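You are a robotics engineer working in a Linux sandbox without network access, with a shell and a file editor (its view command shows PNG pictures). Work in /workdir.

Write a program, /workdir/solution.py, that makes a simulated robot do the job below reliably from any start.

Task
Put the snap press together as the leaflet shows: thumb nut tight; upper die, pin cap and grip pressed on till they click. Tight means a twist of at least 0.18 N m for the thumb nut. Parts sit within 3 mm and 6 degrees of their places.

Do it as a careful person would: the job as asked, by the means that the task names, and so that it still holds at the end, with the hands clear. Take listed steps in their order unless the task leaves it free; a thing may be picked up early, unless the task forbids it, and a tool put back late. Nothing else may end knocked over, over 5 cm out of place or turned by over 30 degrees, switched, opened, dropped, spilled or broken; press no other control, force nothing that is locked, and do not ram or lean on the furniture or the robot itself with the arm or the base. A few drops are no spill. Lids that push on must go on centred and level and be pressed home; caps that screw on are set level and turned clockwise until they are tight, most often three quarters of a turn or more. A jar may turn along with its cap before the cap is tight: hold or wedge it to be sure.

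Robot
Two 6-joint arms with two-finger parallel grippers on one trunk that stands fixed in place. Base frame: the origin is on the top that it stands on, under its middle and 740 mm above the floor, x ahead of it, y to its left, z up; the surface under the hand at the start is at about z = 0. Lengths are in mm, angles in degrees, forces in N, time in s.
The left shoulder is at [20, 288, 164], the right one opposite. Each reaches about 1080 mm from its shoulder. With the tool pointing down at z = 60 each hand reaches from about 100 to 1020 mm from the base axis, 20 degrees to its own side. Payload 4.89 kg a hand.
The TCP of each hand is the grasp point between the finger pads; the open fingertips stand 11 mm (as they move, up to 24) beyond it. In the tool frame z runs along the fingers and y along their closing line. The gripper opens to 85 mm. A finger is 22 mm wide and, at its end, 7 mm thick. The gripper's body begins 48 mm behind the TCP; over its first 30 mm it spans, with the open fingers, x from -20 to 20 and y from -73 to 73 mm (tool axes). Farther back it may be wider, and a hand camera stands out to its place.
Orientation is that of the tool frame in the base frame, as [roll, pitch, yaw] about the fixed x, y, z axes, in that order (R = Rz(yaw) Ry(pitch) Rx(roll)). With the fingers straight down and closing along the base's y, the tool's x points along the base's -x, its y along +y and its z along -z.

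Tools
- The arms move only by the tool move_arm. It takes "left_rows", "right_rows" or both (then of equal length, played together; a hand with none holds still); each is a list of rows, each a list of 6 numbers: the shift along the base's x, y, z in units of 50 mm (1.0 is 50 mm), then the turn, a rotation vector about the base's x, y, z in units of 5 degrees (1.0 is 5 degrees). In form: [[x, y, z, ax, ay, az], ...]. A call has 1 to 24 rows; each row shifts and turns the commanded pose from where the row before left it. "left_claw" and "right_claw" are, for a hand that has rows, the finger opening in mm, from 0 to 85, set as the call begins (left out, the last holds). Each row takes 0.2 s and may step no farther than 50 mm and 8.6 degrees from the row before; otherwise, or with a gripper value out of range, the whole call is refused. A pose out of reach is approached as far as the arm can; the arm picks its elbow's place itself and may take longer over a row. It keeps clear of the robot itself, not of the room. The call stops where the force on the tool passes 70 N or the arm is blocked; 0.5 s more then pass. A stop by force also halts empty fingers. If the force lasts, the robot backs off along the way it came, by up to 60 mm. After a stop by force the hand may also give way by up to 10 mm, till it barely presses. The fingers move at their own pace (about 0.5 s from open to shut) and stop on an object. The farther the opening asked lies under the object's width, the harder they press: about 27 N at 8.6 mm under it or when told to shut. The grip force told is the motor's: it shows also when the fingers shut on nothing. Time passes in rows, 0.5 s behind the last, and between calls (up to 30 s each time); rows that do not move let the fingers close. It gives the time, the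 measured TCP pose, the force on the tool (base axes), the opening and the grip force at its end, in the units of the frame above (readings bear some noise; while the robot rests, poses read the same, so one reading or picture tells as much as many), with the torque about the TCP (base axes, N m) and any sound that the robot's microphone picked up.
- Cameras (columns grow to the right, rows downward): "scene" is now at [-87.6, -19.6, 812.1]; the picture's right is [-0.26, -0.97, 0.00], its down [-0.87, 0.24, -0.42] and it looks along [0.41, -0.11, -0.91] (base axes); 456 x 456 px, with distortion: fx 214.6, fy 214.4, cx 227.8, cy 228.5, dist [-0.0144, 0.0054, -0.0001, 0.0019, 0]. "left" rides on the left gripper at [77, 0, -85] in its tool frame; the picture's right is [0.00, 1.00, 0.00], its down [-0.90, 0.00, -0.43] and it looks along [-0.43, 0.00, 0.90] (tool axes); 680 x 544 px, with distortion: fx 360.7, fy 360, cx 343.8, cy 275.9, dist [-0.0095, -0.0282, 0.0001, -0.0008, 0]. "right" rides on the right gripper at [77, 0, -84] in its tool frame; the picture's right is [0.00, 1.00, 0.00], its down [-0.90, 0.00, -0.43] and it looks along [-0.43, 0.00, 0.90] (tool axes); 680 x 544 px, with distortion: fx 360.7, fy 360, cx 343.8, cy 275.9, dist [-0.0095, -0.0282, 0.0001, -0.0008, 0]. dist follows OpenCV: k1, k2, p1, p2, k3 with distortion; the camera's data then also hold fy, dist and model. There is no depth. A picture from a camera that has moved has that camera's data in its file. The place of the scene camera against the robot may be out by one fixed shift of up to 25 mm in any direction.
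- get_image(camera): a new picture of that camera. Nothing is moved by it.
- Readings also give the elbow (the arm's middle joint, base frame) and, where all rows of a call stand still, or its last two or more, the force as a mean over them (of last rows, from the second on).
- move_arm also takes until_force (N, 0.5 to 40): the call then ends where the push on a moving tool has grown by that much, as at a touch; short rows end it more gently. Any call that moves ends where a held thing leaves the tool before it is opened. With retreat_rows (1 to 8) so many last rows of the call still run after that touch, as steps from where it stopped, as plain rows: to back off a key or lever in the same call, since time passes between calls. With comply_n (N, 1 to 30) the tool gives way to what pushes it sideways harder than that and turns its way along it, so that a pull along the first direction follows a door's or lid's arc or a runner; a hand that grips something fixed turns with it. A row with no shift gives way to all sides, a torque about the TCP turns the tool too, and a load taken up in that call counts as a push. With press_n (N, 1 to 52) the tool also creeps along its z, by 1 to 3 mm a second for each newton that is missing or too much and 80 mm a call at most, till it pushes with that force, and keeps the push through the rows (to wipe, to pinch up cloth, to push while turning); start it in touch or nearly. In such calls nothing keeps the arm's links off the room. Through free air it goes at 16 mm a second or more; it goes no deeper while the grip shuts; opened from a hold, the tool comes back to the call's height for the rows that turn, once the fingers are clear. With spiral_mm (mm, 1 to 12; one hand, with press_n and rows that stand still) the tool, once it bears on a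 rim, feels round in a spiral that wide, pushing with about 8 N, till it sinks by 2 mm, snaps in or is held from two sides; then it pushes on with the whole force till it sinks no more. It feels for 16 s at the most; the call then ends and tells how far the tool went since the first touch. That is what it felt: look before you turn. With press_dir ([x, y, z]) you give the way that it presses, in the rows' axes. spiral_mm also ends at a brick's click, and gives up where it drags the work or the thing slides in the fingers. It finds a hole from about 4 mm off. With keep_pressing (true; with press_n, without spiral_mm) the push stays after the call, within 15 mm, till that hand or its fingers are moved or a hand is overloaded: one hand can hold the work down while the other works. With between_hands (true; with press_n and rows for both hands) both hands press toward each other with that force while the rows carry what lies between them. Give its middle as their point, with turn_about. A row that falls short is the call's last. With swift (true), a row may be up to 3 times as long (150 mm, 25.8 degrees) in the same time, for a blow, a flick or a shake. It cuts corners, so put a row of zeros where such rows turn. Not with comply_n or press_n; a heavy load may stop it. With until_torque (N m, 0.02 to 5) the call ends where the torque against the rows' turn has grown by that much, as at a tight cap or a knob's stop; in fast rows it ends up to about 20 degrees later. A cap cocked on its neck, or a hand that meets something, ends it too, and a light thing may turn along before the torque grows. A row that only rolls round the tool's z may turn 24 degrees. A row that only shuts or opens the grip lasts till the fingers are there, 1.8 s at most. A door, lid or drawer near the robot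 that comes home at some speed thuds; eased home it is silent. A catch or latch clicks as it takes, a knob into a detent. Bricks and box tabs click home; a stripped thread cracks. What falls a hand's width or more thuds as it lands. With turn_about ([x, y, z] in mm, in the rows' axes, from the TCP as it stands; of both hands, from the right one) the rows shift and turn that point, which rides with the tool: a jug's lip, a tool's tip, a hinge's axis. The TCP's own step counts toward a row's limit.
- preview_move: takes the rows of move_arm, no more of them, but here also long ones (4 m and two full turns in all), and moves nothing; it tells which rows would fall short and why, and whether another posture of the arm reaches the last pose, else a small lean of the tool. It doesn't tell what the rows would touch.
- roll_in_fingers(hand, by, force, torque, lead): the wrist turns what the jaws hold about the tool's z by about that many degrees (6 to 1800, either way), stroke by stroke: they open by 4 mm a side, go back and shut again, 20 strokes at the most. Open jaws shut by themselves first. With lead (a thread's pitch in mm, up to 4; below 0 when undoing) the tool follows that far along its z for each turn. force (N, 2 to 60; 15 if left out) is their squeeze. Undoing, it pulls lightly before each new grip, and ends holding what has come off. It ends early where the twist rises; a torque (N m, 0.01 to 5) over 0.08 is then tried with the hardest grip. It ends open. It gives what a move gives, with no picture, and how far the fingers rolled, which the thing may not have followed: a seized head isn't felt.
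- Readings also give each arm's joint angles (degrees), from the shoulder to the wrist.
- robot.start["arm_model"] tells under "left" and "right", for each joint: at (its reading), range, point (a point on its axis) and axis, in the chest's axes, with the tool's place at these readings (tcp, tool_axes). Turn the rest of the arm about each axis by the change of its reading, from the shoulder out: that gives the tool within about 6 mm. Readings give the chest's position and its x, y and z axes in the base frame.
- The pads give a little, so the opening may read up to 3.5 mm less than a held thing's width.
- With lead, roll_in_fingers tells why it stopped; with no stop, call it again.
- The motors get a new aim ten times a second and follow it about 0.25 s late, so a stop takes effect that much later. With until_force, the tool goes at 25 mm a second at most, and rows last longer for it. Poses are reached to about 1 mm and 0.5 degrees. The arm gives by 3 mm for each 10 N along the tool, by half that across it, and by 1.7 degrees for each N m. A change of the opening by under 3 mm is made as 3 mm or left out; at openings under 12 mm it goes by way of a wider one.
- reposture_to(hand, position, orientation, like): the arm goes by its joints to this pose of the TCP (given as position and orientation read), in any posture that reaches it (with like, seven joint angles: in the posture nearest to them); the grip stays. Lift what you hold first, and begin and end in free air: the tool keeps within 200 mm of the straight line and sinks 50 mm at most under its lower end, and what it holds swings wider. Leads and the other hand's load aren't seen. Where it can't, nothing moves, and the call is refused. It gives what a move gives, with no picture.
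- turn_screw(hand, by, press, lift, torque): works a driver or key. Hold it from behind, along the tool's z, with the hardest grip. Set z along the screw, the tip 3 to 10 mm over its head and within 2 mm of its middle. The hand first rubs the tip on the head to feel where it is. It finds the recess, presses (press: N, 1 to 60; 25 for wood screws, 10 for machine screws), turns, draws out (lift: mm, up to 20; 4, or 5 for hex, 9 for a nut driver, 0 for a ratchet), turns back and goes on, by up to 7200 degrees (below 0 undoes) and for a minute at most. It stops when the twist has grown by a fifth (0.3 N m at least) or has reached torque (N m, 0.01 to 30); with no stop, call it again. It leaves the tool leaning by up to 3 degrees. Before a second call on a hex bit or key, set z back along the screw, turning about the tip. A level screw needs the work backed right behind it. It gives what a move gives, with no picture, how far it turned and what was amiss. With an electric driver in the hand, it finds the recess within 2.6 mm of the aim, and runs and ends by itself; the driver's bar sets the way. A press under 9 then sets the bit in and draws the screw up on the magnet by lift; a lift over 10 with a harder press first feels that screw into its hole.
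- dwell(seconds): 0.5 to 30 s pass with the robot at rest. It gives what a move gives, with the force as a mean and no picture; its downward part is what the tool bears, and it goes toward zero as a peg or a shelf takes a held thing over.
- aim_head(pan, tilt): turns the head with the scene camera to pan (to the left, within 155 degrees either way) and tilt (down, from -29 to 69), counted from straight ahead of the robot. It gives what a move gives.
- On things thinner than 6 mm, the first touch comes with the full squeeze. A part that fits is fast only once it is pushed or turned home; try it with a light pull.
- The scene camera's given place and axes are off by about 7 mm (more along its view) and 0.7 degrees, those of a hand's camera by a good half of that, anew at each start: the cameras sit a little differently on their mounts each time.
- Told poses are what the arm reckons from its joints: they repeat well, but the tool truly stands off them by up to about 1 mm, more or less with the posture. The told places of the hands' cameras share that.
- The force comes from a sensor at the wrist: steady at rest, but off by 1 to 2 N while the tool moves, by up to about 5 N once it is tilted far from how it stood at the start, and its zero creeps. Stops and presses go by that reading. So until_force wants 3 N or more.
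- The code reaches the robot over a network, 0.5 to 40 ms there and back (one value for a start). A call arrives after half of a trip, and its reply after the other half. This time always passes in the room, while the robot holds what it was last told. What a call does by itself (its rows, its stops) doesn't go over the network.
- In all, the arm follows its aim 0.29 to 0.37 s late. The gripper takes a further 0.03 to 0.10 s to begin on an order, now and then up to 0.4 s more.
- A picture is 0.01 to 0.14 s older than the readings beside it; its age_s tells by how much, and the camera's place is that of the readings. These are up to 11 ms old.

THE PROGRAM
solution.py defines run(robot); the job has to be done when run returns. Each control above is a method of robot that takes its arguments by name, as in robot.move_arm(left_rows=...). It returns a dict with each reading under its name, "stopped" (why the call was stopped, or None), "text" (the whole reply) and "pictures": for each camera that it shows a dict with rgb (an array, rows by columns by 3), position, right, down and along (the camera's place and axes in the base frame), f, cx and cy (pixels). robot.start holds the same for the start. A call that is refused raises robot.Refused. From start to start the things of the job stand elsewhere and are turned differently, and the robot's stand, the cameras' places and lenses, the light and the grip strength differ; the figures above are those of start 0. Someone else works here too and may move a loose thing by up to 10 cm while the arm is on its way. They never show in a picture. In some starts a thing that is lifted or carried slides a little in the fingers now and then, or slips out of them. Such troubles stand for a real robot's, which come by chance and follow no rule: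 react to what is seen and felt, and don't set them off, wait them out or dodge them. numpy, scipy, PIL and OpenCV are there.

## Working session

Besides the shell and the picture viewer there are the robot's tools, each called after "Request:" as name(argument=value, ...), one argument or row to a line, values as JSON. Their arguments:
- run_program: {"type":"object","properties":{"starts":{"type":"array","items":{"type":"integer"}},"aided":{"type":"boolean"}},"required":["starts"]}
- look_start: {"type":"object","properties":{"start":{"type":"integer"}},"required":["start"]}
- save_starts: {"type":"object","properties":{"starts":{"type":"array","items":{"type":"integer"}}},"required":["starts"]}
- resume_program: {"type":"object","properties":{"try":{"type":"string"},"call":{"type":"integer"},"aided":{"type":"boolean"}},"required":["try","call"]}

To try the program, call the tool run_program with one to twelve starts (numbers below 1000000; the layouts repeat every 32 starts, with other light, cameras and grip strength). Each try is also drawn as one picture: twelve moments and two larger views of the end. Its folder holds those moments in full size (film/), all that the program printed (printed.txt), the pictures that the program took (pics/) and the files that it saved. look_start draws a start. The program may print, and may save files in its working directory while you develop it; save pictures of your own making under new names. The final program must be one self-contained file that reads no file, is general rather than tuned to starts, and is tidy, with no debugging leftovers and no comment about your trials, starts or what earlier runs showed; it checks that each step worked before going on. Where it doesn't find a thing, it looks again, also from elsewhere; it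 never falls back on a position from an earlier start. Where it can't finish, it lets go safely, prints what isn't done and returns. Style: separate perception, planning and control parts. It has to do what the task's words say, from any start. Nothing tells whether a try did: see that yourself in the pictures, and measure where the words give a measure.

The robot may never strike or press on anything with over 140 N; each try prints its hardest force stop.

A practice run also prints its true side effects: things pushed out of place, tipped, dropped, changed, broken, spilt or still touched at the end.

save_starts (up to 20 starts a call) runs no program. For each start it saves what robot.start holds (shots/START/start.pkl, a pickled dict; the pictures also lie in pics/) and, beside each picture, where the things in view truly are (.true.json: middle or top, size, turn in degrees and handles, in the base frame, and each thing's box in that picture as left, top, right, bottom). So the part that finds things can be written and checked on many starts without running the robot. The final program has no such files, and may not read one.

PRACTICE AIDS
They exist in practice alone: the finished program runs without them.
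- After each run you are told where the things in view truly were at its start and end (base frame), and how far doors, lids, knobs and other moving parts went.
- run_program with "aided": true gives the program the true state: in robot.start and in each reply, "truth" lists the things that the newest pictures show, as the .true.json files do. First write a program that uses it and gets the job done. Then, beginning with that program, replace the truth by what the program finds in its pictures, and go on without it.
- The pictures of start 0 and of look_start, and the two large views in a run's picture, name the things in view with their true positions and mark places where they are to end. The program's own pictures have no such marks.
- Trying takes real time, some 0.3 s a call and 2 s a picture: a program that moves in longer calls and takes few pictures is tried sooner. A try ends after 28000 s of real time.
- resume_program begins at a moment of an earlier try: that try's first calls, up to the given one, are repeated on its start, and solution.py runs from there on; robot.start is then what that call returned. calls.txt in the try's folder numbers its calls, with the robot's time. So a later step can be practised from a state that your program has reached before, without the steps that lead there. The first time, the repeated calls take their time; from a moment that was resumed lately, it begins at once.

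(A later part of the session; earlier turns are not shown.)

```bash
cd /workdir && cat src/c_perception.py
```

```text
# =============================================================================
# Perception
# =============================================================================

def ramp(values, zero, one):
    return np.clip((values - zero) / (one - zero), 0, 1)


def disc(width):
    return cv2.getStructuringElement(cv2.MORPH_ELLIPSE, (width, width))


def likeness_of(colour, red, blue, image):
    """How much each pixel looks like a colour, from its log(R / G) and log(B / G)."""
    if colour == "green":
        return ramp(red, -0.05, -0.2) * ramp(blue, 0.0, -0.1)
    if colour == "red":
        return ramp(red + blue, 0.3, 0.42)
    if colour == "brown":
        return ramp(red + blue / 2, 0.03, 0.08) * ramp(red + blue, 0.26, 0.18)
    if colour == "bench":
        return ramp(red + blue / 2, 0.08, 0.04) * ramp(red - blue, 0.14, 0.26) * ramp(red + blue, -0.4, -0.28)
    if colour == "brass":
        brass = ramp(red + blue, -0.25, -0.45) * ramp(red, -0.1, 0.0)
        glare = ramp(image[..., 1], 0.8, 0.92) * cv2.dilate(brass, disc(17))
        return np.maximum(brass, glare)
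    grey = ramp(red - blue, 0.32, 0.14) * ramp(red, -0.2, -0.1)
    if colour == "paper":
        bright = ramp(image[..., 1] / np.percentile(image[..., 1], 90), 0.66, 0.76).astype(np.float32)
        return cv2.morphologyEx(grey * bright, cv2.MORPH_CLOSE, np.ones((41, 41)))
    if colour == "wire":
        shade = np.log(image[..., 1] + 0.05)
        streaks = cv2.blur(np.abs(shade - cv2.medianBlur(shade, 5)), (5, 5))
        streaks = ramp(cv2.morphologyEx(streaks, cv2.MORPH_CLOSE, disc(5)), 0.012, 0.03)
        return np.maximum(streaks, grey * 0.5) * cv2.dilate(ramp(red - blue, 0.4, 0.25), disc(5))
    return grey


BENCH = (120, 620), (-680, 680)
FLOOR = Box((-400, 1000), (-1000, 1000), (-100, -3)).solid
BENCH_TINT = np.array([0.13, -0.27])


class Thing:
    """A rigid thing of the scene at the pose where it is believed to be."""

    def __init__(self, name, model, pose):
        self.name, self.model, self.pose = name, model, pose

    @property
    def solids(self):
        return self.model.solids.moved(self.pose)

    @property
    def centre(self):
        return carry(self.pose, self.model.centre)

    @property
    def middle(self):
        """Its own axes, set at its centre."""
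        return self.pose @ shift(*self.model.centre)

    @property
    def balls(self):
        return placed(self.pose, self.model.balls)

    @property
    def is_level(self):
        """Whether its z stands upright or lies flat."""
        return not 0.01 < abs(self.pose[2, 2]) < 0.99995

    def is_near(self, pose, distance, angle):
        axes = (2,) if self.model.is_round else (0, 2)
        return (np.linalg.norm(self.centre - self.at(pose).centre) < distance
                and all(angle_between(self.pose[:3, axis], pose[:3, axis]) < angle for axis in axes))

    def at(self, pose):
        return Thing(self.name, self.model, pose)

    def about_centre(self, move):
        return self.at(self.middle @ move @ shift(*-self.model.centre))


class Camera:
    """What is learnt about a camera: how it sits against its told pose, and its colour cast."""

    def __init__(self):
        self.pose, self.cast = SAME, None

    def balance(self, tints):
        """Takes the cast from the bench, which fills most of the camera's first picture."""
        if self.cast is None:
            offsets = tints.reshape(-1, 2)[::7] - BENCH_TINT
            counts, *bins = np.histogram2d(*offsets.T, bins=25, range=[(-0.125, 0.125)] * 2)
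            peak = np.unravel_index(cv2.GaussianBlur(counts, (0, 0), 1.5).argmax(), counts.shape)
            self.cast = np.array([edges[k] + 0.005 for edges, k in zip(bins, peak)], np.float32)
        return tints - self.cast


def paint(hulls, corner, size):
    """The mask of these convex patches in a window of a picture."""
    mask = np.zeros(size[::-1], np.uint8)
    for pixels in hulls:
        cv2.fillConvexPoly(mask, cv2.convexHull(np.round((pixels - corner) * 8).astype(np.int32)), 1, shift=3)
    return mask


class Lens:
    """Where a camera stands and how it projects; hands are the grippers as they stood."""

    def __init__(self, picture, frame, hands):
        self.frame, self.hands = frame, hands
        self.hand_solids = Solids.union([hand.solids for hand in hands]).grown(1.5)
        self.focal = np.array([picture["f"], picture.get("fy", picture["f"])])
        self.middle = np.array([picture["cx"], picture["cy"]])
        self.distortion = picture.get("dist", np.zeros(5))
        self.size = np.array(picture["rgb"].shape[1::-1])

    @property
    def eye(self):
        return self.frame[:3, 3]

    def project(self, points):
        local = carry(inverse(self.frame), points)
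        flat = local[..., :2] / np.maximum(local[..., 2:], 1)
        square = np.minimum((flat ** 2).sum(-1, keepdims=True), 2)
        k1, k2, p1, p2, k3 = self.distortion
        skew = np.array([p2, p1])
        scale = 1 + square * (k1 + square * (k2 + square * k3)) + 2 * (flat @ skew)[..., None]
        return np.clip((flat * scale + square * skew) * self.focal + self.middle, -9000, 9000)

    def frames(self, pixels, border=4):
        return ((pixels > border) & (pixels < self.size - 1 - border)).all(-1)

    def hulls(self, pose, pieces):
        """The convex pieces of a thing at this pose that lie ahead of the camera, as pixels."""
        pieces = (carry(pose, corners) for corners in pieces)
        return [self.project(piece) for piece in pieces if ((piece - self.eye) @ self.frame[:3, 2]).min() > 3]

    def silhouette(self, things):
        return paint([hull for thing in things for hull in self.hulls(thing.pose, thing.model.hulls)],
                     (0, 0), self.size)

    def outline(self, thing, others):
        """Points, pixels and pixel normals of the edges of a thing that can be seen."""
        edges = thing.model.outline(carry(inverse(thing.pose), self.eye))
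        points = carry(thing.pose, edges[:, :3])
        pixels = self.project(points)
        blockers = (others.grown(-1) + self.hand_solids).in_line(thing.centre, self.eye, thing.model.radius)
        seen = self.frames(pixels) & ~blockers.hide(points, self.eye)
        points, pixels = points[seen], pixels[seen]
        tangents = unit(self.project(points + 0.2 * edges[seen, 3:] @ thing.pose[:3, :3].T) - pixels)
        return points, pixels, tangents[:, ::-1] * (-1, 1)


def sample(image, pixels):
    pixels = pixels.astype(np.float32)
    return cv2.remap(image, pixels[..., 0], pixels[..., 1], cv2.INTER_CUBIC if image.ndim == 3 else cv2.INTER_LINEAR,
                     borderMode=cv2.BORDER_REPLICATE)


class View(Lens):
    """A picture; pose is the small error with which the arm held the camera for it."""

    def __init__(self, picture, camera, hands, pads):
        self.pads = pads
        self.told = shift(*picture["position"])
        self.told[:3, :3] = Rotation.from_matrix(
            np.column_stack([picture[axis] for axis in ("right", "down", "along")])).as_matrix()
        self.camera, self.pose = camera, SAME
        super().__init__(picture, None, hands)
        self.refresh()
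        self.image = cv2.GaussianBlur(picture["rgb"].astype(np.float32) / 255, (0, 0), 0.7)
        logs = np.log(cv2.GaussianBlur(self.image, (0, 0), 0.7) + 0.025)
        self.tints = camera.balance(logs[..., ::2] - logs[..., 1:2])
        self._likeness = {}

    def covered(self):
        """The pixels that the robot's hands take up."""
        return self.silhouette(self.hands)

    def refresh(self):
        self.frame = self.told @ self.camera.pose @ self.pose

    def likeness(self, colour):
        if colour not in self._likeness:
            self._likeness[colour] = likeness_of(colour, self.tints[..., 0], self.tints[..., 1], self.image)
        return self._likeness[colour]

    def cross_sections(self, thing, pixels, normals, steps):
        """Along each normal: how strong an edge there is, and how the thing's colour ends there."""
        tangents = normals[:, ::-1] * (-1, 1)
        lines = pixels[:, None] + normals[:, None] * steps[:, None]
        shades = sum(sample(self.image, lines + aside * tangents[:, None]) for aside in (-1.2, 0, 1.2)) / 3
        slopes = np.linalg.norm(np.gradient(shades, steps, axis=1), axis=2)
        slopes /= np.sqrt(shades.mean((1, 2)) + 0.02)[:, None]
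        inside = sample(self.silhouette([thing]), pixels[:, None] + normals[:, None] * np.array([[-2.0], [2.0]]))
        outward = inside[:, :1].astype(float) - inside[:, 1:]
        width = round(4 / (steps[1] - steps[0]))
        kernel = np.r_[np.ones(width), 0, -np.ones(width)][None] / width
        fall = cv2.filter2D(sample(self.likeness(thing.model.colour), lines), -1, kernel,
                            borderType=cv2.BORDER_REPLICATE)
        return slopes, fall * outward

    def match(self, thing, pixels, normals, reach):
        """How far along each normal the edge really lies, and how much to trust that."""
        steps = np.arange(-reach - 4, reach + 4.1, 0.5)
        slopes, fall = self.cross_sections(thing, pixels, normals, steps)
        peaks = (slopes >= np.roll(slopes, 1, 1)) & (slopes > np.roll(slopes, -1, 1)) & (np.abs(steps) <= reach)
        quality = peaks * slopes / (slopes + 0.08) * np.maximum(0.5 + fall, 0.1)
        best = np.clip((quality * np.exp(-(steps / reach) ** 2)).argmax(1), 1, len(steps) - 2)
        rows = np.arange(len(best))
        before, top, after = (slopes[rows, best + k] for k in (-1, 0, 1))
        fine = np.clip((before - after) / np.minimum(2 * (before - 2 * top + after), -1e-9), -0.5, 0.5)
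        return steps[best] + 0.5 * fine, quality[rows, best] * (top > 0.025)


SLACK = (0.5, 0.5, 0.5, 0.08, 0.08, 0.08)
BETWEEN_ARMS = (1, 1, 1, 0.12, 0.12, 0.12)
ON_BENCH = (10, 10, 0, 0, 0, 10)
IN_FINGERS = (2, 0.25, 2, 0.5, 2, 0.5)


def solids_of(things):
    return Solids.union([thing.solids for thing in things])


def sightings(thing, views, known):
    """What a fit of a thing rests on: each view, with the solids that may hide the thing in it."""
    others = solids_of(other for other in known if other.name != thing.name)
    return [(view, thing, others) for view in views]


def fit(seen, freedoms, reaches=(6, 4, 3, 2, 2)):
    """Adjusts poses so that the edges of the things seen fall on the edges in the pictures.

    A freedom is (owner, spreads) or (owner, spreads, frame): the owner's pose may
    shift along and turn about the frame's axes by about so much.  Owners are
    things, cameras or views.
    """
    owners = [freedom[0] for freedom in freedoms]
    frames = [freedom[2] if len(freedom) > 2 else freedom[0].middle if isinstance(freedom[0], Thing) else None
              for freedom in freedoms]
    firsts = [owner.pose for owner in owners]
    firmness = 1 / np.maximum(np.concatenate([freedom[1] for freedom in freedoms]), 1e-4) ** 2
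    change = np.zeros(6 * len(owners))
    for reach in reaches:
        equations = []
        for view, thing, others in seen:
            points, pixels, normals = view.outline(thing, others)
            if len(points) < 4:
                continue
            local = carry(inverse(view.frame), points)
            sideways = normals * view.focal / local[:, 2:]
            pull = np.column_stack([sideways, -(sideways * local[:, :2]).sum(1) / local[:, 2]]) @ view.frame[:3, :3].T
            rates = np.zeros((len(points), len(change)))
            for k, owner in enumerate(owners):
                if owner in (thing, view, view.camera):
                    frame, sign = (frames[k], 1) if owner is thing else (view.frame, -1)
                    origin = carry(frame, change[6 * k:6 * k + 3] * (owner is thing))
                    twist = np.radians(np.cross(points - origin, pull))
                    rates[:, 6 * k:6 * k + 6] = sign * np.hstack([pull @ frame[:3, :3], twist @ frame[:3, :3]])
            equations.append((rates, *view.match(thing, pixels, normals, reach)))
        if not equations:
            return
        rates, offsets, trust = (np.concatenate(part) for part in zip(*equations))
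        step = np.zeros_like(change)
        for width in (reach, reach / 2, reach / 3, reach / 3):
            weights = trust / (1 + ((offsets - rates @ step) / width) ** 2) ** 2 / max(1, reach / 3) ** 2
            step = np.linalg.solve(rates.T @ (rates * weights[:, None]) + np.diag(firmness),
                                   rates.T @ (weights * offsets) - firmness * change)
        change += step
        for owner, frame, first, amounts in zip(owners, frames, firsts, change.reshape(-1, 6)):
            move = shift(*amounts[:3]) @ turn(*amounts[3:])
            owner.pose = first @ move if frame is None else frame @ move @ inverse(frame) @ first
        for view, _, _ in seen:
            view.refresh()


def sharpness(seen):
    """From 0 to 1, how well the pictures bear out the edges of the things seen."""
    grades = []
    for view, thing, others in seen:
        _, pixels, normals = view.outline(thing, others)
        if len(pixels) >= 4:
            steps = np.arange(-5, 5.1, 0.5)
            slopes, _ = view.cross_sections(thing, pixels, normals, steps)
            close = slopes[:, np.abs(steps) <= 0.6].max(1)
            beside = np.median(slopes[:, np.abs(steps) > 1.6], axis=1)
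            grades += list(np.clip((close - beside) / (close + 0.04), 0, 1))
    return sum(grades) / (len(grades) + 5)


def calibrate(press, views, known):
    """Learns the pose of the press and how the cameras sit, from the press and the finger pads."""
    seen = sightings(press, views, known)
    cameras = list(dict.fromkeys(view.camera for view in views))
    freedoms = [(press, (5, 5, 0, 0, 0, 3))] + [(camera, (3, 3, 7, 0.4, 0.4, 0.4)) for camera in cameras]
    fit(seen, freedoms, (16, 12, 8, 6, 4, 3))
    fingers = [copy.copy(view) for view in views]
    for view in fingers:
        view.hand_solids = Solids()
    fit(seen + [(view, view.pads, Solids()) for view in fingers],
        freedoms + [(view, SLACK) for view in views], (6, 4, 3, 2, 2, 2))
    return min(sharpness([sighting]) for sighting in seen)


def follow_up(thing, views, known):
    """Corrects the pose of a thing that lies still by the last of these views; tells whether it is there."""
    lean = 0.2 if thing.is_level and abs(thing.pose[2, 2]) > 0.5 else 2
    spreads = (2, 2, 1, lean, lean, 0 if thing.model.is_round else 2)
    fit(sightings(thing, views, known), [(thing, spreads)] + [(view, SLACK) for view in views[:-1]])
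    return sharpness(sightings(thing, views[-1:], known)) > 0.25


def slid(thing, pinch, views, known):
    """The pose of a held thing, which may have slid and turned between the pads, about their pinch."""
    def tried(x, z, angle):
        guess = thing.at(pinch @ shift(x, 0, z) @ turn(0, angle, 0) @ inverse(pinch) @ thing.pose)
        seen = sightings(guess, views, known)
        fit(seen, [(guess, IN_FINGERS, pinch)], (8, 6, 4, 3, 2))
        return sharpness(seen), guess.pose

    grade, pose = tried(0, 0, 0)
    if grade < 0.5:
        (best, found), = by_score(itertools.starmap(tried, itertools.product((-6, 0, 6), (-6, 0, 6), (-16, 0, 16))), 1)
        if best > max(grade + 0.07, 0.35):
            return found
    return pose


class Patches:
    """The patches of one colour in a view that no known thing accounts for."""

    def __init__(self, view, colour, known):
        taken = view.silhouette([thing for thing in known if (thing.model.colour == "brown") == (colour == "brown")])
        self.view = view
        self.open = 1 - cv2.dilate(taken | view.covered, disc(5)).astype(np.float32)
        self.map = cv2.morphologyEx(view.likeness(colour), cv2.MORPH_CLOSE, disc(3)) * self.open

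    def shows(self, points):
        pixels = self.view.project(points)
        return self.view.frames(pixels) & (sample(self.view.covered, pixels) == 0)

    def blobs(self, points, girth):
        """How much the points lie in the middle of a patch about so thick."""
        widths = girth * self.view.focal[0] / np.linalg.norm(points - self.view.eye, axis=-1)
        sizes = np.round(np.log(widths) / 0.3)
        pixels, shown, scores = self.view.project(points), self.shows(points), np.zeros(widths.shape)
        for size in np.unique(sizes[shown]):
            inner, outer = (cv2.blur(self.map, (round(math.exp(0.3 * size) * times) | 1,) * 2) for times in (0.8, 2.2))
            scores += (shown & (sizes == size)) * sample(inner - outer, pixels)
        return scores

    def overlap(self, thing):
        """The areas that the thing's silhouette and the patches there have in common, and in all."""
        hulls = self.view.hulls(thing.pose, thing.model.hulls)
        pixels = np.vstack(hulls or [np.full((1, 2), -99)])
        border = int(np.clip(0.15 * np.ptp(pixels, axis=0).min(), 6, 40))
        low = np.clip(pixels.min(0) - border - 2, 0, self.view.size).astype(int)
        high = np.clip(pixels.max(0) + border + 2, 0, self.view.size).astype(int)
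        if (high <= low).any():
            return 0, 0
        window = np.s_[low[1]:high[1], low[0]:high[0]]
        mask = paint(hulls, low, high - low)
        rim = cv2.dilate(mask, np.ones((2 * border + 1,) * 2, np.uint8)) - mask
        shown = self.map[window]
        due = np.where(paint(self.view.hulls(thing.pose, thing.model.mirrors), low, high - low),
                       np.maximum(shown, 0.2), 0.2 + 0.8 * self.open[window])
        return (shown * mask).sum(), (due * mask + shown * rim).sum()


def overlap(thing, patches):
    common, either = np.sum([patch.overlap(thing) for patch in patches], axis=0)
    return common / (either + 1)


def climb(thing, patches, spreads):
    """Shifts and turns a thing, as far as its spreads let it, to where it overlaps best."""
    best = overlap(thing, patches)
    moves = [move for move, free in zip(np.diag([thing.model.radius / 12 + 1.5] * 3 + [9] * 3), spreads) if free]
    for scale, move, sign in itertools.product((1, 0.4), moves * 2, (1, -1)):
        step = shift(*sign * scale * move[:3]) @ turn(*sign * scale * move[3:])
        for _ in range(8):
            moved = thing.about_centre(step)
            score = overlap(moved, patches)
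            if score <= best:
                break
            thing, best = moved, score
    return best, thing


def spots(patches, girth, region, count):
    """Places in a region (three spans) where the views agree on a patch about so thick."""
    step = max(3.0, girth / 8)
    grid = np.stack(np.meshgrid(spread(*region[0], step), spread(*region[1], step), spread(*region[2], 2 * step)), -1)
    grid = grid.reshape(len(grid), -1, 3)
    seen = sum((patch.shows(grid) for patch in patches), np.zeros(grid.shape[:2]))
    scores = sum(patch.blobs(grid, girth) for patch in patches) / (seen + 1.0) * (seen >= min(2, len(patches)))
    scores, grid, found = scores[scores > 0.04], grid[scores > 0.04], []
    while len(found) < count and len(scores):
        found.append(grid[scores.argmax()])
        apart = np.linalg.norm((grid - found[-1])[:, :2], axis=1) > girth * 0.45
        scores, grid = scores[apart], grid[apart]
    return found


def likely_turns(model, upright_only):
    if upright_only:
        return [turn(0, 0, yaw) for yaw in (range(-30, 31, 10) if model is LEAFLET else range(0, 360, 15))]
    if model.is_round:
        return [turn(0, 0, yaw) @ turn(0, tilt, 0) for tilt, step in
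                ((0, 360), (25, 60), (50, 30), (75, 22), (90, 22), (105, 22), (130, 45), (180, 360))
                for yaw in range(0, 360, step)]
    return [turn(0, 0, yaw) @ turn(*lean) for yaw in range(0, 180, 10)
            for lean in ((0, 0, 0), (30, 0, 0), (-30, 0, 0), (90, 0, 0), (0, 90, 0))]


def by_score(entries, count):
    return sorted(entries, key=lambda entry: -entry[0])[:count]


def varied(entries, count, crowd):
    """The best of some entries (score, thing, ...), with no more than a crowd of them at one place."""
    kept = []
    for entry in by_score(entries, len(entries)):
        apart = [np.linalg.norm(entry[1].centre - other[1].centre) for other in kept]
        if sum(distance < 20 + entry[1].model.radius / 3 for distance in apart) < crowd:
            kept.append(entry)
    return kept[:count]


def search(thing, views, known, region, upright_only=False, tried=()):
    """Looks for a thing in a region; gives (merit, thing) for the best poses, the best first.

    Poses to be tried besides may be given.  A merit runs from 0 to 1.
    """
    model, known = thing.model, [other for other in known if other.name != thing.name]
    spreads = ON_BENCH if upright_only else (10, 10, 10, 20, 20, 0 if model.is_round else 20)
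    patches = [Patches(view, model.colour, known) for view in views]
    blockers = solids_of(known).grown(-3)

    def witnesses(point):
        clear = [patch for patch in patches if patch.shows(point[None, None]).all()
                 and (upright_only or not blockers.hide(point[None] + 5 * UP, patch.view.eye).all())]
        return sorted(clear, key=lambda patch: np.linalg.norm(patch.view.eye - point))[:4] or patches

    rough, wide = [], np.ptp(region[0]) > 99 and not upright_only
    for spot in spots(patches, model.girth, region, 16 if wide else 8):
        near = witnesses(spot)
        guesses = (thing.at(shift(*spot) @ turned @ shift(*-model.centre))
                   for turned in likely_turns(model, upright_only))
        rough += by_score(((overlap(guess, near), guess, near) for guess in guesses), 3 if wide else 6)
    climbed = varied([(*climb(guess, near, spreads), near) for _, guess, near in by_score(rough, 30 if wide else 14)],
                     9, 3 if wide else 8)
    if climbed and model.is_round:
        _, best, near = climbed[0]
        for axis in (UP, best.pose[:3, 2] * (1, 1, 0) + 1e-6):
            level = thing.at(shift(*best.centre) @ pointing(axis) @ shift(*-model.centre))
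            climbed.append((*climb(level, near, spreads[:3]), near))
    elif not upright_only:
        climbed += [(0, guess.about_centre(turn(*roll * model.length_axis)), near)
                    for _, guess, near in varied(climbed, 2, 1) for roll in (-40, -20, 20, 40)]
    results = []
    for _, guess, near in climbed + [(0, thing.at(pose), witnesses(thing.at(pose).centre)) for pose in tried]:
        for twin in map(guess.about_centre, model.twins):
            seen = sightings(twin, [patch.view for patch in near], known)
            stands = model.is_round and twin.is_level and abs(twin.pose[2, 2]) > 0.5
            fit(seen, [(twin, (10, 10, 10, 0, 0, 0) if stands else spreads)], (8, 5, 4, 3, 2))
            stayed = any(twin.is_near(pose, 5, 5) for pose in tried)
            sunk = 0 if upright_only or stayed else -(blockers + FLOOR).clearance(twin.balls, 0)
            askew = 0.25 < abs(twin.pose[2, 2]) < 0.98
            merit = (overlap(twin, near) + 2 * sharpness(seen)) / 3
            results.append((merit - 0.02 * sunk - 0.03 * askew + 0.02 * stands + 0.04 * stayed, twin))
    return by_score(results, len(results))


def candidates(results, count):
    """The things at the most promising places that a search has given."""
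    return [thing for merit, thing in varied(results, count, 1) if merit > 0.25]


def heaps(views, known):
    """Columns around what else lies on the bench: the places where no view shows the bare top."""
    cell = 12.0
    grid = np.stack(np.meshgrid(np.arange(*BENCH[0], cell), np.arange(*BENCH[1], cell), np.arange(6, 90, cell)), -1)
    strange, plain = 0, 0
    for view in views:
        pixels = view.project(grid.reshape(len(grid), -1, 3))
        tall = view.silhouette([thing for thing in known if thing.centre[2] > 80]) | view.covered
        shown = view.frames(pixels) & (sample(cv2.dilate(tall, disc(15)), pixels) == 0)
        usual = np.maximum(view.likeness("bench"), cv2.dilate(view.silhouette(known), disc(7)))
        usual = sample(usual, pixels) > 0.5
        strange, plain = strange + (shown & ~usual), plain + (shown & usual)
    filled = ((strange >= 2) & (plain <= strange / 4)).reshape(grid.shape[:3])
    ground = cv2.morphologyEx(filled[..., 0].astype(np.uint8), cv2.MORPH_OPEN, np.ones((3, 3), np.uint8))
    heights = ground * np.cumprod(filled, axis=2).sum(2) * cell
    return Solids.union([Solids.one(shift(*grid[i, j, 0, :2], 0), (cell / 2, cell / 2, heights[i, j]), False)
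                         for i, j in np.argwhere(heights)])
```

```bash
cd /workdir && cat src/d_planning.py src/e_control.py
```

```text
# =============================================================================
# Planning
# =============================================================================

TRAVEL_GAP = 14.0
FREE_GAP = 22.0
LEAST_GAP, AMPLE_GAP = 1.2, 3.0
LIFT = 32.0
PICK_PLAY, RELEASE_PLAY = 11, 8
JOINT_LEVERS = np.array([800, 900, 700, 400, 320, 130]) * math.pi / 180
EASY_JOINTS = np.array([20, 0, 100, 100, 90, 0])
LIMP = 12.0


def arm_solids(side, pose, opening):
    """An arm with its hand as an obstacle for the other one."""
    links = arm_chain(side, arm_joints(side, pose, LIMP))[1]
    rods = [Rod(a - unit(b - a) * radius * 0.8, b + unit(b - a) * radius * 0.8, radius).solid for a, b, radius in links]
    return Solids.union(rods).moved(SAME, -12) + hand_model(round(opening)).solids.moved(pose, -3)


@functools.lru_cache(maxsize=None)
def hand_balls(opening, play=0):
    """The skin of the hand, with a margin that grows with the distance from the fingertips.

    With play, it takes in the fingers both at the opening and so much wider.
    """
    balls = hand_model(opening + play).balls.copy()
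    if play:
        balls = np.vstack([balls] + [Box((-11, 11), (y, y), (0, fingertip(opening)), grid=4.5).balls
                                     for y in (-opening / 2, opening / 2)])
    balls[:, 3] += np.clip(-balls[:, 2] / 20, 0, 4)
    return balls


class Space:
    """The room that one arm has among a set of obstacles."""

    def __init__(self, side, obstacles, opening, play=0, load=Shape.balls):
        """load holds the balls, in the tool frame, of a part that is carried."""
        self.side, self.obstacles = side, obstacles
        self.balls = np.vstack([hand_balls(round(opening), play), load])

    def hand_gap(self, pose, cap=30.0):
        return self.obstacles.clearance(placed(pose, self.balls), cap)

    def arm_gap(self, joints, cap=30.0):
        pose, links = arm_chain(self.side, joints)
        chains = [rod_balls(*link) for link in links]
        gap = self.obstacles.clearance(np.vstack(chains[1:] + [chains[0][3:]]), cap)
        hand = placed(pose, np.array([(0, 0, -120, 45), (0, 0, -60, 70), (0, 0, 0, 50), (80, 0, -100, 28)]))
        for moving, fixed in ((np.vstack([hand, *chains[4:]]), chains[0]), (hand, chains[2])):
            apart = np.linalg.norm(moving[:, None, :3] - fixed[None, :, :3], axis=2)
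            gap = min(gap, (apart - moving[:, 3:] - fixed[:, 3]).min())
        return gap

    def gap(self, joints, cap=30.0):
        return min(self.hand_gap(arm_chain(self.side, joints)[0], cap), self.arm_gap(joints, cap))

    def admits_arm(self, pose):
        joints = arm_joints(self.side, pose)
        return joints is not None and self.arm_gap(joints, TRAVEL_GAP + 1) > TRAVEL_GAP

    def admits(self, pose):
        """Whether the tool at this pose is in reach and in free air."""
        return self.admits_arm(pose) and self.hand_gap(pose) > TRAVEL_GAP

    def way_out(self, pose, wanted=FREE_GAP):
        """The pose in free air to which the roomiest straight way leads from this one, or None."""
        gap = self.hand_gap(pose)
        if gap >= wanted:
            return pose
        back = -pose[:3, 2]
        level = unit(back * (1, 1, 0))
        best, least_cost = None, math.inf
        for way in map(unit, (back, UP, back + UP, level, level + back, (0, -1, 0), (0, 1, 0), (-1, 0, 0), (1, 0, 0),
                              (0, -2, 1))):
            cost = 0.0
            for gone in range(5, 160, 5):
                there = shift(*gone * way) @ pose
                room = self.hand_gap(there)
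                cost += 1 / max(room, 0.5) ** 2
                if room < np.clip(gap, -2, 2) - 0.5 or cost >= 0.9 * least_cost:
                    break
                if room >= wanted:
                    if self.admits_arm(there):
                        best, least_cost = there, cost
                    break
        return self.way_out(pose, wanted - 7) if best is None and wanted > TRAVEL_GAP else best

    def _leg_is_free(self, a, b, gap_a, gap_b):
        """Whether a straight move of the joints keeps its distance, as far as its ends allow."""
        length = np.linalg.norm((b - a) * JOINT_LEVERS) + 1e-6
        gone = 0.0
        while gone < length:
            need = min(TRAVEL_GAP, gap_a - 1 + 0.05 * gone, gap_b - 1 + 0.05 * (length - gone))
            gap = self.gap(a + (b - a) * gone / length, 70)
            if gap < need:
                return False
            gone += max(5.0, gap - need / 2)
        return True

    def _stand_offs(self, joints):
        """Postures that the arm can reach by lifting or drawing back the tool."""
        pose, gap = arm_chain(self.side, joints)[0], self.gap(joints)
        postures = [joints]
        for up, back in ((50, 0), (0, 50), (60, 50), (0, 110), (130, 0), (120, 80), (220, 0), (220, 60)):
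            posture = arm_joints(self.side, shift(0, 0, up) @ pose @ shift(0, 0, -back), 4)
            if posture is not None and self._leg_is_free(joints, posture, gap, TRAVEL_GAP + 1):
                postures.append(posture)
        return postures

    def route(self, start, goal):
        """Postures that lead clear of everything from one tool pose to another, or None."""
        first, last = arm_joints(self.side, start, LIMP), arm_joints(self.side, goal, 4)
        if first is None or last is None or self.gap(last) < AMPLE_GAP:
            return None

        def free(a, b):
            return self._leg_is_free(a, b, self.gap(a), self.gap(b))

        def duration(path):
            return sum(np.abs(b - a).max() for a, b in zip(path, path[1:]))

        if free(first, last):
            return [first, last]
        pairs = list(itertools.product(self._stand_offs(first), self._stand_offs(last)))
        for path in sorted(([first, a, b, last] for a, b in pairs), key=duration):
            if free(path[1], path[2]):
                return path
        dice = np.random.default_rng(0)
        for _ in range(300):
            a, b = pairs[dice.integers(len(pairs))]
            via = np.clip(a + (b - a) * dice.random() + dice.normal(0, 22, 6), *JOINT_RANGE.T)
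            if self.gap(via) > TRAVEL_GAP + 5 and free(a, via) and free(via, b):
                return [first, a, via, b, last]
        return None


def strain(side, pose):
    """How far from an easy posture the arm is at a tool pose; infinite if it is out of reach."""
    joints = arm_joints(side, pose)
    return math.inf if joints is None else float((((joints - EASY_JOINTS) / (150, 150, 150, 130, 80, 250)) ** 2).sum())


def viewpoint(target, distance, heading, tilt, roll=180):
    """The tool pose from which the hand's camera sees a target well clear of the fingers."""
    return (shift(*target) @ leaning(heading, tilt, roll) @ shift(0, 0, -distance)
            @ turn(0, 15, 0) @ shift(*-CAMERA_PLACE))


def viewpoints(side, start, thing, blockers, eyes, distances, tilts):
    """Tool poses for a look at a thing, the best first.

    A good one shows much of it, from another side than the eyes that have seen
    it already, and is near the pose at which the tool starts.
    """
    now = arm_joints(side, start, LIMP)
    rated = []
    for distance, tilt, heading, roll in itertools.product(distances, tilts, range(0, 360, 15), (180, 0)):
        pose = viewpoint(thing.centre, distance, heading, tilt, roll)
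        joints = arm_joints(side, pose)
        if joints is None:
            continue
        eye = carry(pose, CAMERA_PLACE)
        points = carry(thing.pose, thing.model.outline(carry(inverse(thing.pose), eye))[:, :3])
        shown = 1 - blockers.in_line(thing.centre, eye, thing.model.radius).hide(points, eye).mean()
        novelty = min([math.sin(math.radians(angle_between(eye - thing.centre, other - thing.centre)))
                       for other in eyes], default=1)
        worth = shown * min(novelty, 0.9) * distances[0] / distance
        rated.append((worth - 0.0012 * np.abs(joints - now).max() - 0.03 * strain(side, pose), pose))
    return [pose for _, pose in by_score(rated, len(rated))]


def grasps_on(model, handle, skew):
    """The ways to take a part by one handle, as (quality, tool pose in the handle's frame)."""
    tip, hand = fingertip(handle.width), hand_model(round(handle.width + 4 + abs(skew) / 10)).solids
    first, last = handle.span
    line = np.outer(np.arange(first + 0.25, last, 0.5), UP)
    skin, centre = placed(inverse(handle.frame), model.balls), carry(inverse(handle.frame), model.centre)
    heights = spread(first - 3, last + 6, max(min(2.5, model.radius / 8), (last - first) / 6))
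    found = {}
    for slant, height, depth in itertools.product(range(0, 151, 10), heights, (-3.5, -2, 0, 1.5, 3, 5.5, 8, 11, 15)):
        grasp = shift(0, 0, height) @ leaning(0, slant) @ shift(0, 0, depth - tip)
        across, _, along = carry(inverse(grasp), line).T
        on_pad = (np.abs(across) < 10) & (along < tip - 1) & (along > tip - 30)
        length, skewed = 0.5 * on_pad.sum(), turn(0, 0, skew) @ grasp
        if length >= 4 and hand.clearance(placed(inverse(skewed), skin), 1) > 0:
            inset = np.minimum(10 - np.abs(across[on_pad]), tip - 1 - along[on_pad]).max()
            leverage = 0 if model.is_round else abs(line[on_pad, 2].mean() - centre[2])
            flaws = (handle.flaw + abs(slant - handle.slant) / 120 + abs(skew) / 50
                     + 0.01 * abs(across[on_pad].mean()) + 0.004 * (depth + leverage))
            quality = min(length / min(last - first, 18), 1) + 0.6 * min(inset / 7, 1) - flaws
            found[slant, round(grasp[0, 3]), round(grasp[2, 3])] = quality, skewed
    return found.values()


@dataclass(frozen=True, eq=False)
class Grasp:
    """A way to hold a part: poses are the tool's on the part, one for each turn that a round part allows."""
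    quality: float
    handle: Handle
    poses: np.ndarray


@functools.lru_cache(maxsize=None)
def grasps(name):
    """The ways to hold a part, the best first."""
    model, found = MODELS[name], []
    for handle in PARTS[name].handles:
        for skew, roll in itertools.product(handle.skews, (SAME, turn(0, 0, 180))):
            for quality, hold in grasps_on(model, handle, skew):
                poses = handle.frame @ spins(name) @ hold @ roll
                found += [Grasp(quality, handle, alike) for alike in ([poses] if model.is_round else poses[:, None])]
    return sorted(found, key=lambda grasp: -grasp.quality)


@functools.lru_cache(maxsize=None)
def spins(name):
    """The turns about its handle that make no difference to the fingers."""
    return np.array([turn(0, 0, angle) for angle in range(0, 360, 10 if MODELS[name].is_round else 180)])


def best_stance(space, choices, passes):
    """Of some tool poses, the roomiest and easiest one as (score, index), or None.

    passes are the shifts of that pose through which the tool has to get as well.
    """
    hopeful = np.flatnonzero(choices[:, 2, 3] - TOOL_LENGTH * choices[:, 2, 2] > 60)
    for balls, reach in ((space.balls[space.balls[:, 2] > 15][::2], 40), (space.balls[::9], 200)):
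        if not len(hopeful):
            return None
        points = balls[:, :3] @ choices[hopeful, :3, :3].transpose(0, 2, 1) + choices[hopeful, None, :3, 3]
        close = space.obstacles.near(choices[:, :3, 3].mean(0), reach + np.ptp(choices[:, :3, 3], axis=0).max() / 2)
        gaps = close.distances(points.reshape(-1, 3)).min(0, initial=99).reshape(-1, len(balls)) - balls[:, 3]
        hopeful = hopeful[gaps.min(1) >= LEAST_GAP]
    best = None
    for effort, index in sorted((0.15 * strain(space.side, choices[index]), index) for index in hopeful):
        if effort == math.inf or (best is not None and best[0] >= 1 - effort):
            break
        stops, gap = [way @ choices[index] for way in (SAME, *passes)], AMPLE_GAP
        for stop in stops:
            gap = space.hand_gap(stop, gap) if gap >= LEAST_GAP else gap
        score = 0.5 + 0.5 * gap / AMPLE_GAP - effort
        if gap >= LEAST_GAP and (best is None or score > best[0]) and all(map(space.admits_arm, (stops[0], stops[-1]))):
            score -= 0.15 * (1 - space.arm_gap(arm_joints(space.side, stops[0]), 50) / 50)
            best = max(best or (score, index), (score, index))
    return best


def as_gripped(model, handle, held):
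    """The pose of a part in the tool frame, once the pads have squared and centred it."""
    frame = held @ handle.frame
    middle = carry(frame, (0, 0, np.clip(carry(inverse(frame), (0, 0, 17))[2], *handle.span)))
    across = frame[:3, 1] * np.sign(frame[1, 1])
    if model.is_round:
        across = unit(np.array([0, 1, 0]) - frame[1, 2] * frame[:3, 2])
    squared = turn(*unit(cross(across, (0, 1, 0))) * angle_between(across, (0, 1, 0)))
    return shift(middle[0], 0, middle[2]) @ squared @ shift(*-middle) @ held


@dataclass(frozen=True)
class Place:
    """Where a part is to go.

    seat is its pose on the host, and entry leads from there, in the host's
    axes, to where the part is still clear of the host.  helpers tells, for
    each hand that may bring the part, what room the other one needs there.
    """
    host: Thing
    seat: np.ndarray
    entry: np.ndarray
    helpers: dict = field(default_factory=lambda: {side: Solids() for side in SIDES})

    @property
    def pose(self):
        return self.host.pose @ self.seat

    @property
    def poised(self):
        return self.host.pose @ shift(*self.entry) @ self.seat

    @property
    def way(self):
        """The direction in which the part goes in."""
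        return -unit(self.host.pose[:3, :3] @ self.entry)

    def at(self, pose):
        return replace(self, seat=inverse(self.host.pose) @ pose)

    def way_back(self, thing):
        """The shift that frees a part: back along its way in if it has got part of that way, else upward."""
        back = (self.poised - thing.pose)[:3, 3]
        on_way = np.linalg.norm(cross(back, self.way)) < 2.5 and 0 < -back @ self.way < np.linalg.norm(self.entry) + 3
        return self.way * (back @ self.way) if on_way else LIFT * UP


def plan_seat(name, side, handle, held, place, obstacles):
    """Of the turns that a part may have at its place, the best as it is held: (score, place), or None."""
    if side not in place.helpers:
        return None
    seats = place.pose @ (spins(name) if MODELS[name].is_round else SAME[None])
    way_in = [between(SAME, place.poised @ inverse(place.pose), share) for share in (0.5, 1)]
    space = Space(side, obstacles + place.helpers[side], handle.width, RELEASE_PLAY)
    stance = best_stance(space, seats @ inverse(held), way_in)
    return stance and (stance[0], place.at(seats[stance[1]]))


def takings(name, side, pose, obstacles):
    """A function that gives the best stance for taking a part at this pose with a grasp."""
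    spaces = {handle: Space(side, obstacles, handle.width, PICK_PLAY) for handle in PARTS[name].handles}
    return functools.cache(lambda grasp: best_stance(spaces[grasp.handle], pose @ grasp.poses, [shift(0, 0, LIFT)]))


def settings(name, side, place, obstacles):
    """A function that gives the best stance for setting a part at this place with a grasp."""
    return functools.cache(lambda grasp: plan_seat(
        name, side, grasp.handle, as_gripped(MODELS[name], grasp.handle, inverse(grasp.poses[0])), place, obstacles))


def best_grasp(name, first, second):
    """The grasp that is best for two such functions, or None."""
    best, best_score = None, -math.inf
    for grasp in grasps(name):
        if grasp.quality + 1.75 < best_score:
            break
        if first(grasp) and grasp.quality + first(grasp)[0] + 0.9 > best_score and second(grasp):
            score = grasp.quality + first(grasp)[0] + second(grasp)[0]
            if score > best_score:
                best, best_score = grasp, score
    return best


def stopovers(thing, press, boards, obstacles):
    """Yields places on the boards, then on the bench, where there is room to lay a part down."""
    lying = thing.at(turn(0, 90, 0) if thing.model.is_round else SAME)
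    foot = np.append(lying.centre[:2], lying.balls[:, 2].min() - 1.5)
    areas = [(board, (-70, 70), ys, BOARD_TOP) for board in boards for ys in ((0, 60), (-60, 0))]
    areas += [(press, (-100, 120), (150 * side, 480 * side), 0) for side in (1, -1)]
    areas.sort(key=lambda area: np.linalg.norm(carry(area[0].pose, (0, np.mean(area[2]), 0)) - thing.centre))
    for host, xs, ys, level in sorted(areas, key=lambda area: area[0] is press):
        tall = obstacles.above(level + 2)
        spots = np.array(list(itertools.product(spread(*xs, 10), spread(*ys, 10), [level])))
        spot = spots[tall.distances(carry(host.pose, spots)).min(0).argmax()]
        for yaw in (90, 45, 135, 270, 315, 225, 0, 180):
            seat = shift(*spot) @ turn(0, 0, yaw) @ shift(*-foot) @ lying.pose
            if tall.clearance(thing.at(host.pose @ seat).balls) > 8:
                yield Place(host, seat, 8 * UP)


def rested(thing, obstacles):
    """The pose of a thing when it is set exactly on what it is close above."""
    gap = obstacles.clearance(thing.balls)
    return shift(0, 0, -gap) @ thing.pose if abs(gap) < 2 else thing.pose


def plan_move(thing, place, spots, obstacles):
    """The side, handle, tool pose on the part and goal for the next move of a part, or None.

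    obstacles holds what is in the way of each arm, the better placed one first.
    The goal is the place asked for or, if no grasp serves both for taking and
    for setting the part, one of the spots from which one does.
    """
    name, ground = thing.name, obstacles["left"]
    take = {side: takings(name, side, rested(thing, ground), solids) for side, solids in obstacles.items()}
    mount = {side: settings(name, side, place, solids) for side, solids in obstacles.items()}

    def move(side, grasp, goal):
        return side, grasp.handle, grasp.poses[take[side](grasp)[1]], goal

    def leads_on(spot, side):
        retake = takings(name, side, rested(thing.at(spot.pose), ground), obstacles[side])
        return any(mount[side](grasp) and retake(grasp) for grasp in grasps(name))

    for side in obstacles:
        if grasp := best_grasp(name, mount[side], take[side]):
            return move(side, grasp, place)
    for spot, side in itertools.product(spots, obstacles):
        grasp = best_grasp(name, take[side], settings(name, side, spot, obstacles[side]))
        if grasp and any(leads_on(spot, other) for other in obstacles):
            return move(side, grasp, spot)
    return None


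BRACE_LEAD = 7.0


def braces(side, point, push, obstacles):
    """Yields tool poses just short of where the shut fingertips push on a point, the best first."""
    space, tips = Space(side, obstacles, 0), np.array([(x, y, fingertip(0)) for x in (-8, 8) for y in (-5, 5)])
    rated = []
    for slant, heading, roll in itertools.product((0, 20, 35, 50, 65), range(0, 360, 30), (0, 90, 180, 270)):
        pose = pointing(-push) @ leaning(heading, slant, roll)
        depths = carry(pose, tips) @ push
        foremost = carry(pose, tips[depths > depths.max() - 0.5].mean(0))
        pose = shift(*point - foremost - BRACE_LEAD * push) @ pose
        rated.append((-slant / 150 - 0.15 * strain(side, pose), pose))
    for _, pose in by_score(rated, len(rated)):
        if space.admits_arm(pose) and space.hand_gap(pose) > 4 and space.admits(pose @ shift(0, 0, -25)):
            yield pose


STROKE_STEP = 7


def plan_stroke(side, seat, obstacles):
    """The tool poses of the longest clockwise stroke that a hand can make with the thumb nut."""
    space = Space(side, obstacles, KNURL.width, RELEASE_PLAY)
    best = []
    for slant, roll in itertools.product((25, 35), (0, 180)):
        hold = shift(0, 0, 9 + slant / 8) @ leaning(0, slant, roll) @ shift(0, 0, 5 - fingertip(KNURL.width))
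        poses = [seat @ turn(0, 0, -angle) @ hold for angle in range(-119, 120, STROKE_STEP)]
        for free, stroke in itertools.groupby(poses, lambda pose: space.hand_gap(pose, 4) > 2.5
                                              and space.admits_arm(pose)):
            best = max(best, list(stroke) if free else [], key=len)
    return best


# =============================================================================
# Control
# =============================================================================

def drive(ways, claws=None, **options):
    """Runs hands through their poses, a row for each; tells whether a touch that was asked for ended it."""
    leader = next(iter(ways))
    for first in range(0, len(ways[leader]), 24):
        call = {hand.side + "_rows": hand.rows_through(poses[first:first + 24]) for hand, poses in ways.items()}
        call.update({hand.side + "_claw": float(np.clip(claw, 0, FULL_OPENING))
                     for hand, claw in (claws or {}).items() if claw is not None})
        reply = leader.robot.move_arm(**call, **options)
        leader.readings.update(reply)
        stop = reply["stopped"]
        for hand in ways:
            hand.clicks += any(sound in str(reply.get("heard")) for sound in ("click", "snap"))
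            if stop or "press_n" in options:
                hand.aim = hand.pose
        if stop and "left the tool" in stop:
            raise Trouble("the part has slipped out of the fingers")
        if stop and "asked" not in stop and "spiral_mm" not in options:
            raise Trouble(f"the {leader.side} arm {stop}")
        if stop:
            return True
    return False


class Hand:
    """One arm with its gripper and camera.

    aim is the pose that the arm is being told to keep; in contact it lies
    beyond the measured pose by as much as the arm gives.  load is the thing in
    the fingers, handle where they hold it, and held its pose in the tool frame.
    """

    def __init__(self, robot, side, readings):
        self.robot, self.side, self.readings = robot, side, readings
        self.camera = Camera()
        self.aim = self.pose
        self.load, self.handle, self.held = None, None, SAME
        self.clicks = 0

    @property
    def pose(self):
        pose = shift(*self.readings[self.side + "_position"])
        pose[:3, :3] = Rotation.from_euler("xyz", self.readings[self.side + "_orientation"], degrees=True).as_matrix()
        return pose

    @property
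    def opening(self):
        return float(np.clip(self.readings[self.side + "_opening"], 0, FULL_OPENING + 1))

    @property
    def force(self):
        return np.array(self.readings[self.side + "_contact_force"], float)

    @property
    def holds(self):
        """Whether the fingers are as far apart as their load is wide."""
        return abs(self.opening - self.handle.width) < 3.5

    def carrying(self, pose):
        """The tool pose that puts the load at this pose."""
        return pose @ inverse(self.held)

    def picture(self):
        self.rest(1)
        return self.robot.get_image(camera=self.side)["pictures"][self.side]

    def rows_through(self, poses):
        rows = []
        for pose in poses:
            rows.append([*(pose[:3, 3] - self.aim[:3, 3]) / 50, *rotation_vector(pose @ inverse(self.aim)) / 5])
            self.aim = pose
        return np.round(rows, 5).tolist()

    def play(self, poses, claw=None, **options):
        return drive({self: poses}, {self: claw}, **options)

    def line(self, goal, step=25.0, **options):
        """Moves straight to a pose, by so many mm a row."""
        count = max(np.linalg.norm(goal[:3, 3] - self.aim[:3, 3]) / step,
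                    np.linalg.norm(rotation_vector(goal @ inverse(self.aim))) / min(7, 2 * step), 0.5)
        return self.play([between(self.aim, goal, share) for share in spread(0, 1, 1 / count)[1:]], **options)

    def creep(self, goal):
        """Moves slowly to a pose, on a way that should be free."""
        if self.line(goal, 5, until_force=8):
            raise Trouble(f"the {self.side} hand touched something on its way")

    def rest(self, rows=2, claw=None):
        """Stands still, so that the fingers finish moving and the force is a mean."""
        self.play([self.aim] * rows, claw)

    def strays(self, by):
        """Whether the measured pose is off the aim by more than so many mm or degrees."""
        error = inverse(self.aim) @ self.pose
        return max(np.linalg.norm(error[:3, 3]), np.linalg.norm(rotation_vector(error))) > by

    def settle(self, goal):
        """In free air: brings the measured pose to a goal.

        The arm doesn't follow very small steps, so it comes anew from a little way off.
        """
        for _ in range(3):
            if np.allclose(self.aim, goal) and not self.strays(0.5):
                break
            if self.strays(0.5):
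                self.aim = between(self.aim, self.pose, 1 if self.strays(1.2) else 0.6)
            self.play([between(self.aim, goal, 0.5) @ shift(0, 0, -1.5), goal @ shift(0, 0, -1.5), goal, goal])

    def grip(self):
        """Shuts the fingers and waits till they have stopped."""
        self.rest(1, claw=0)
        for _ in range(3):
            if self.readings[self.side + "_grip_force"] > 15:
                break
            self.rest(2)

    def follow(self, postures, claw=None):
        """Travels through postures that were planned from where the arm stands."""
        if self.strays(1.2):
            self.aim = self.pose
        poses = [self.aim]
        for a, b in zip(postures, postures[1:]):
            for count in range(1, 200) if np.any(a != b) else ():
                leg = [arm_chain(self.side, a + (b - a) * step / count)[0] for step in range(1, count + 1)]
                if all(np.linalg.norm(q[:3, 3] - p[:3, 3]) < 46
                       and np.linalg.norm(rotation_vector(q @ inverse(p))) < 8.4 for p, q in zip(poses[-1:] + leg, leg)):
                    poses += leg + leg[-1:]
                    break
        self.play(poses[1:-1] or poses, claw)
```

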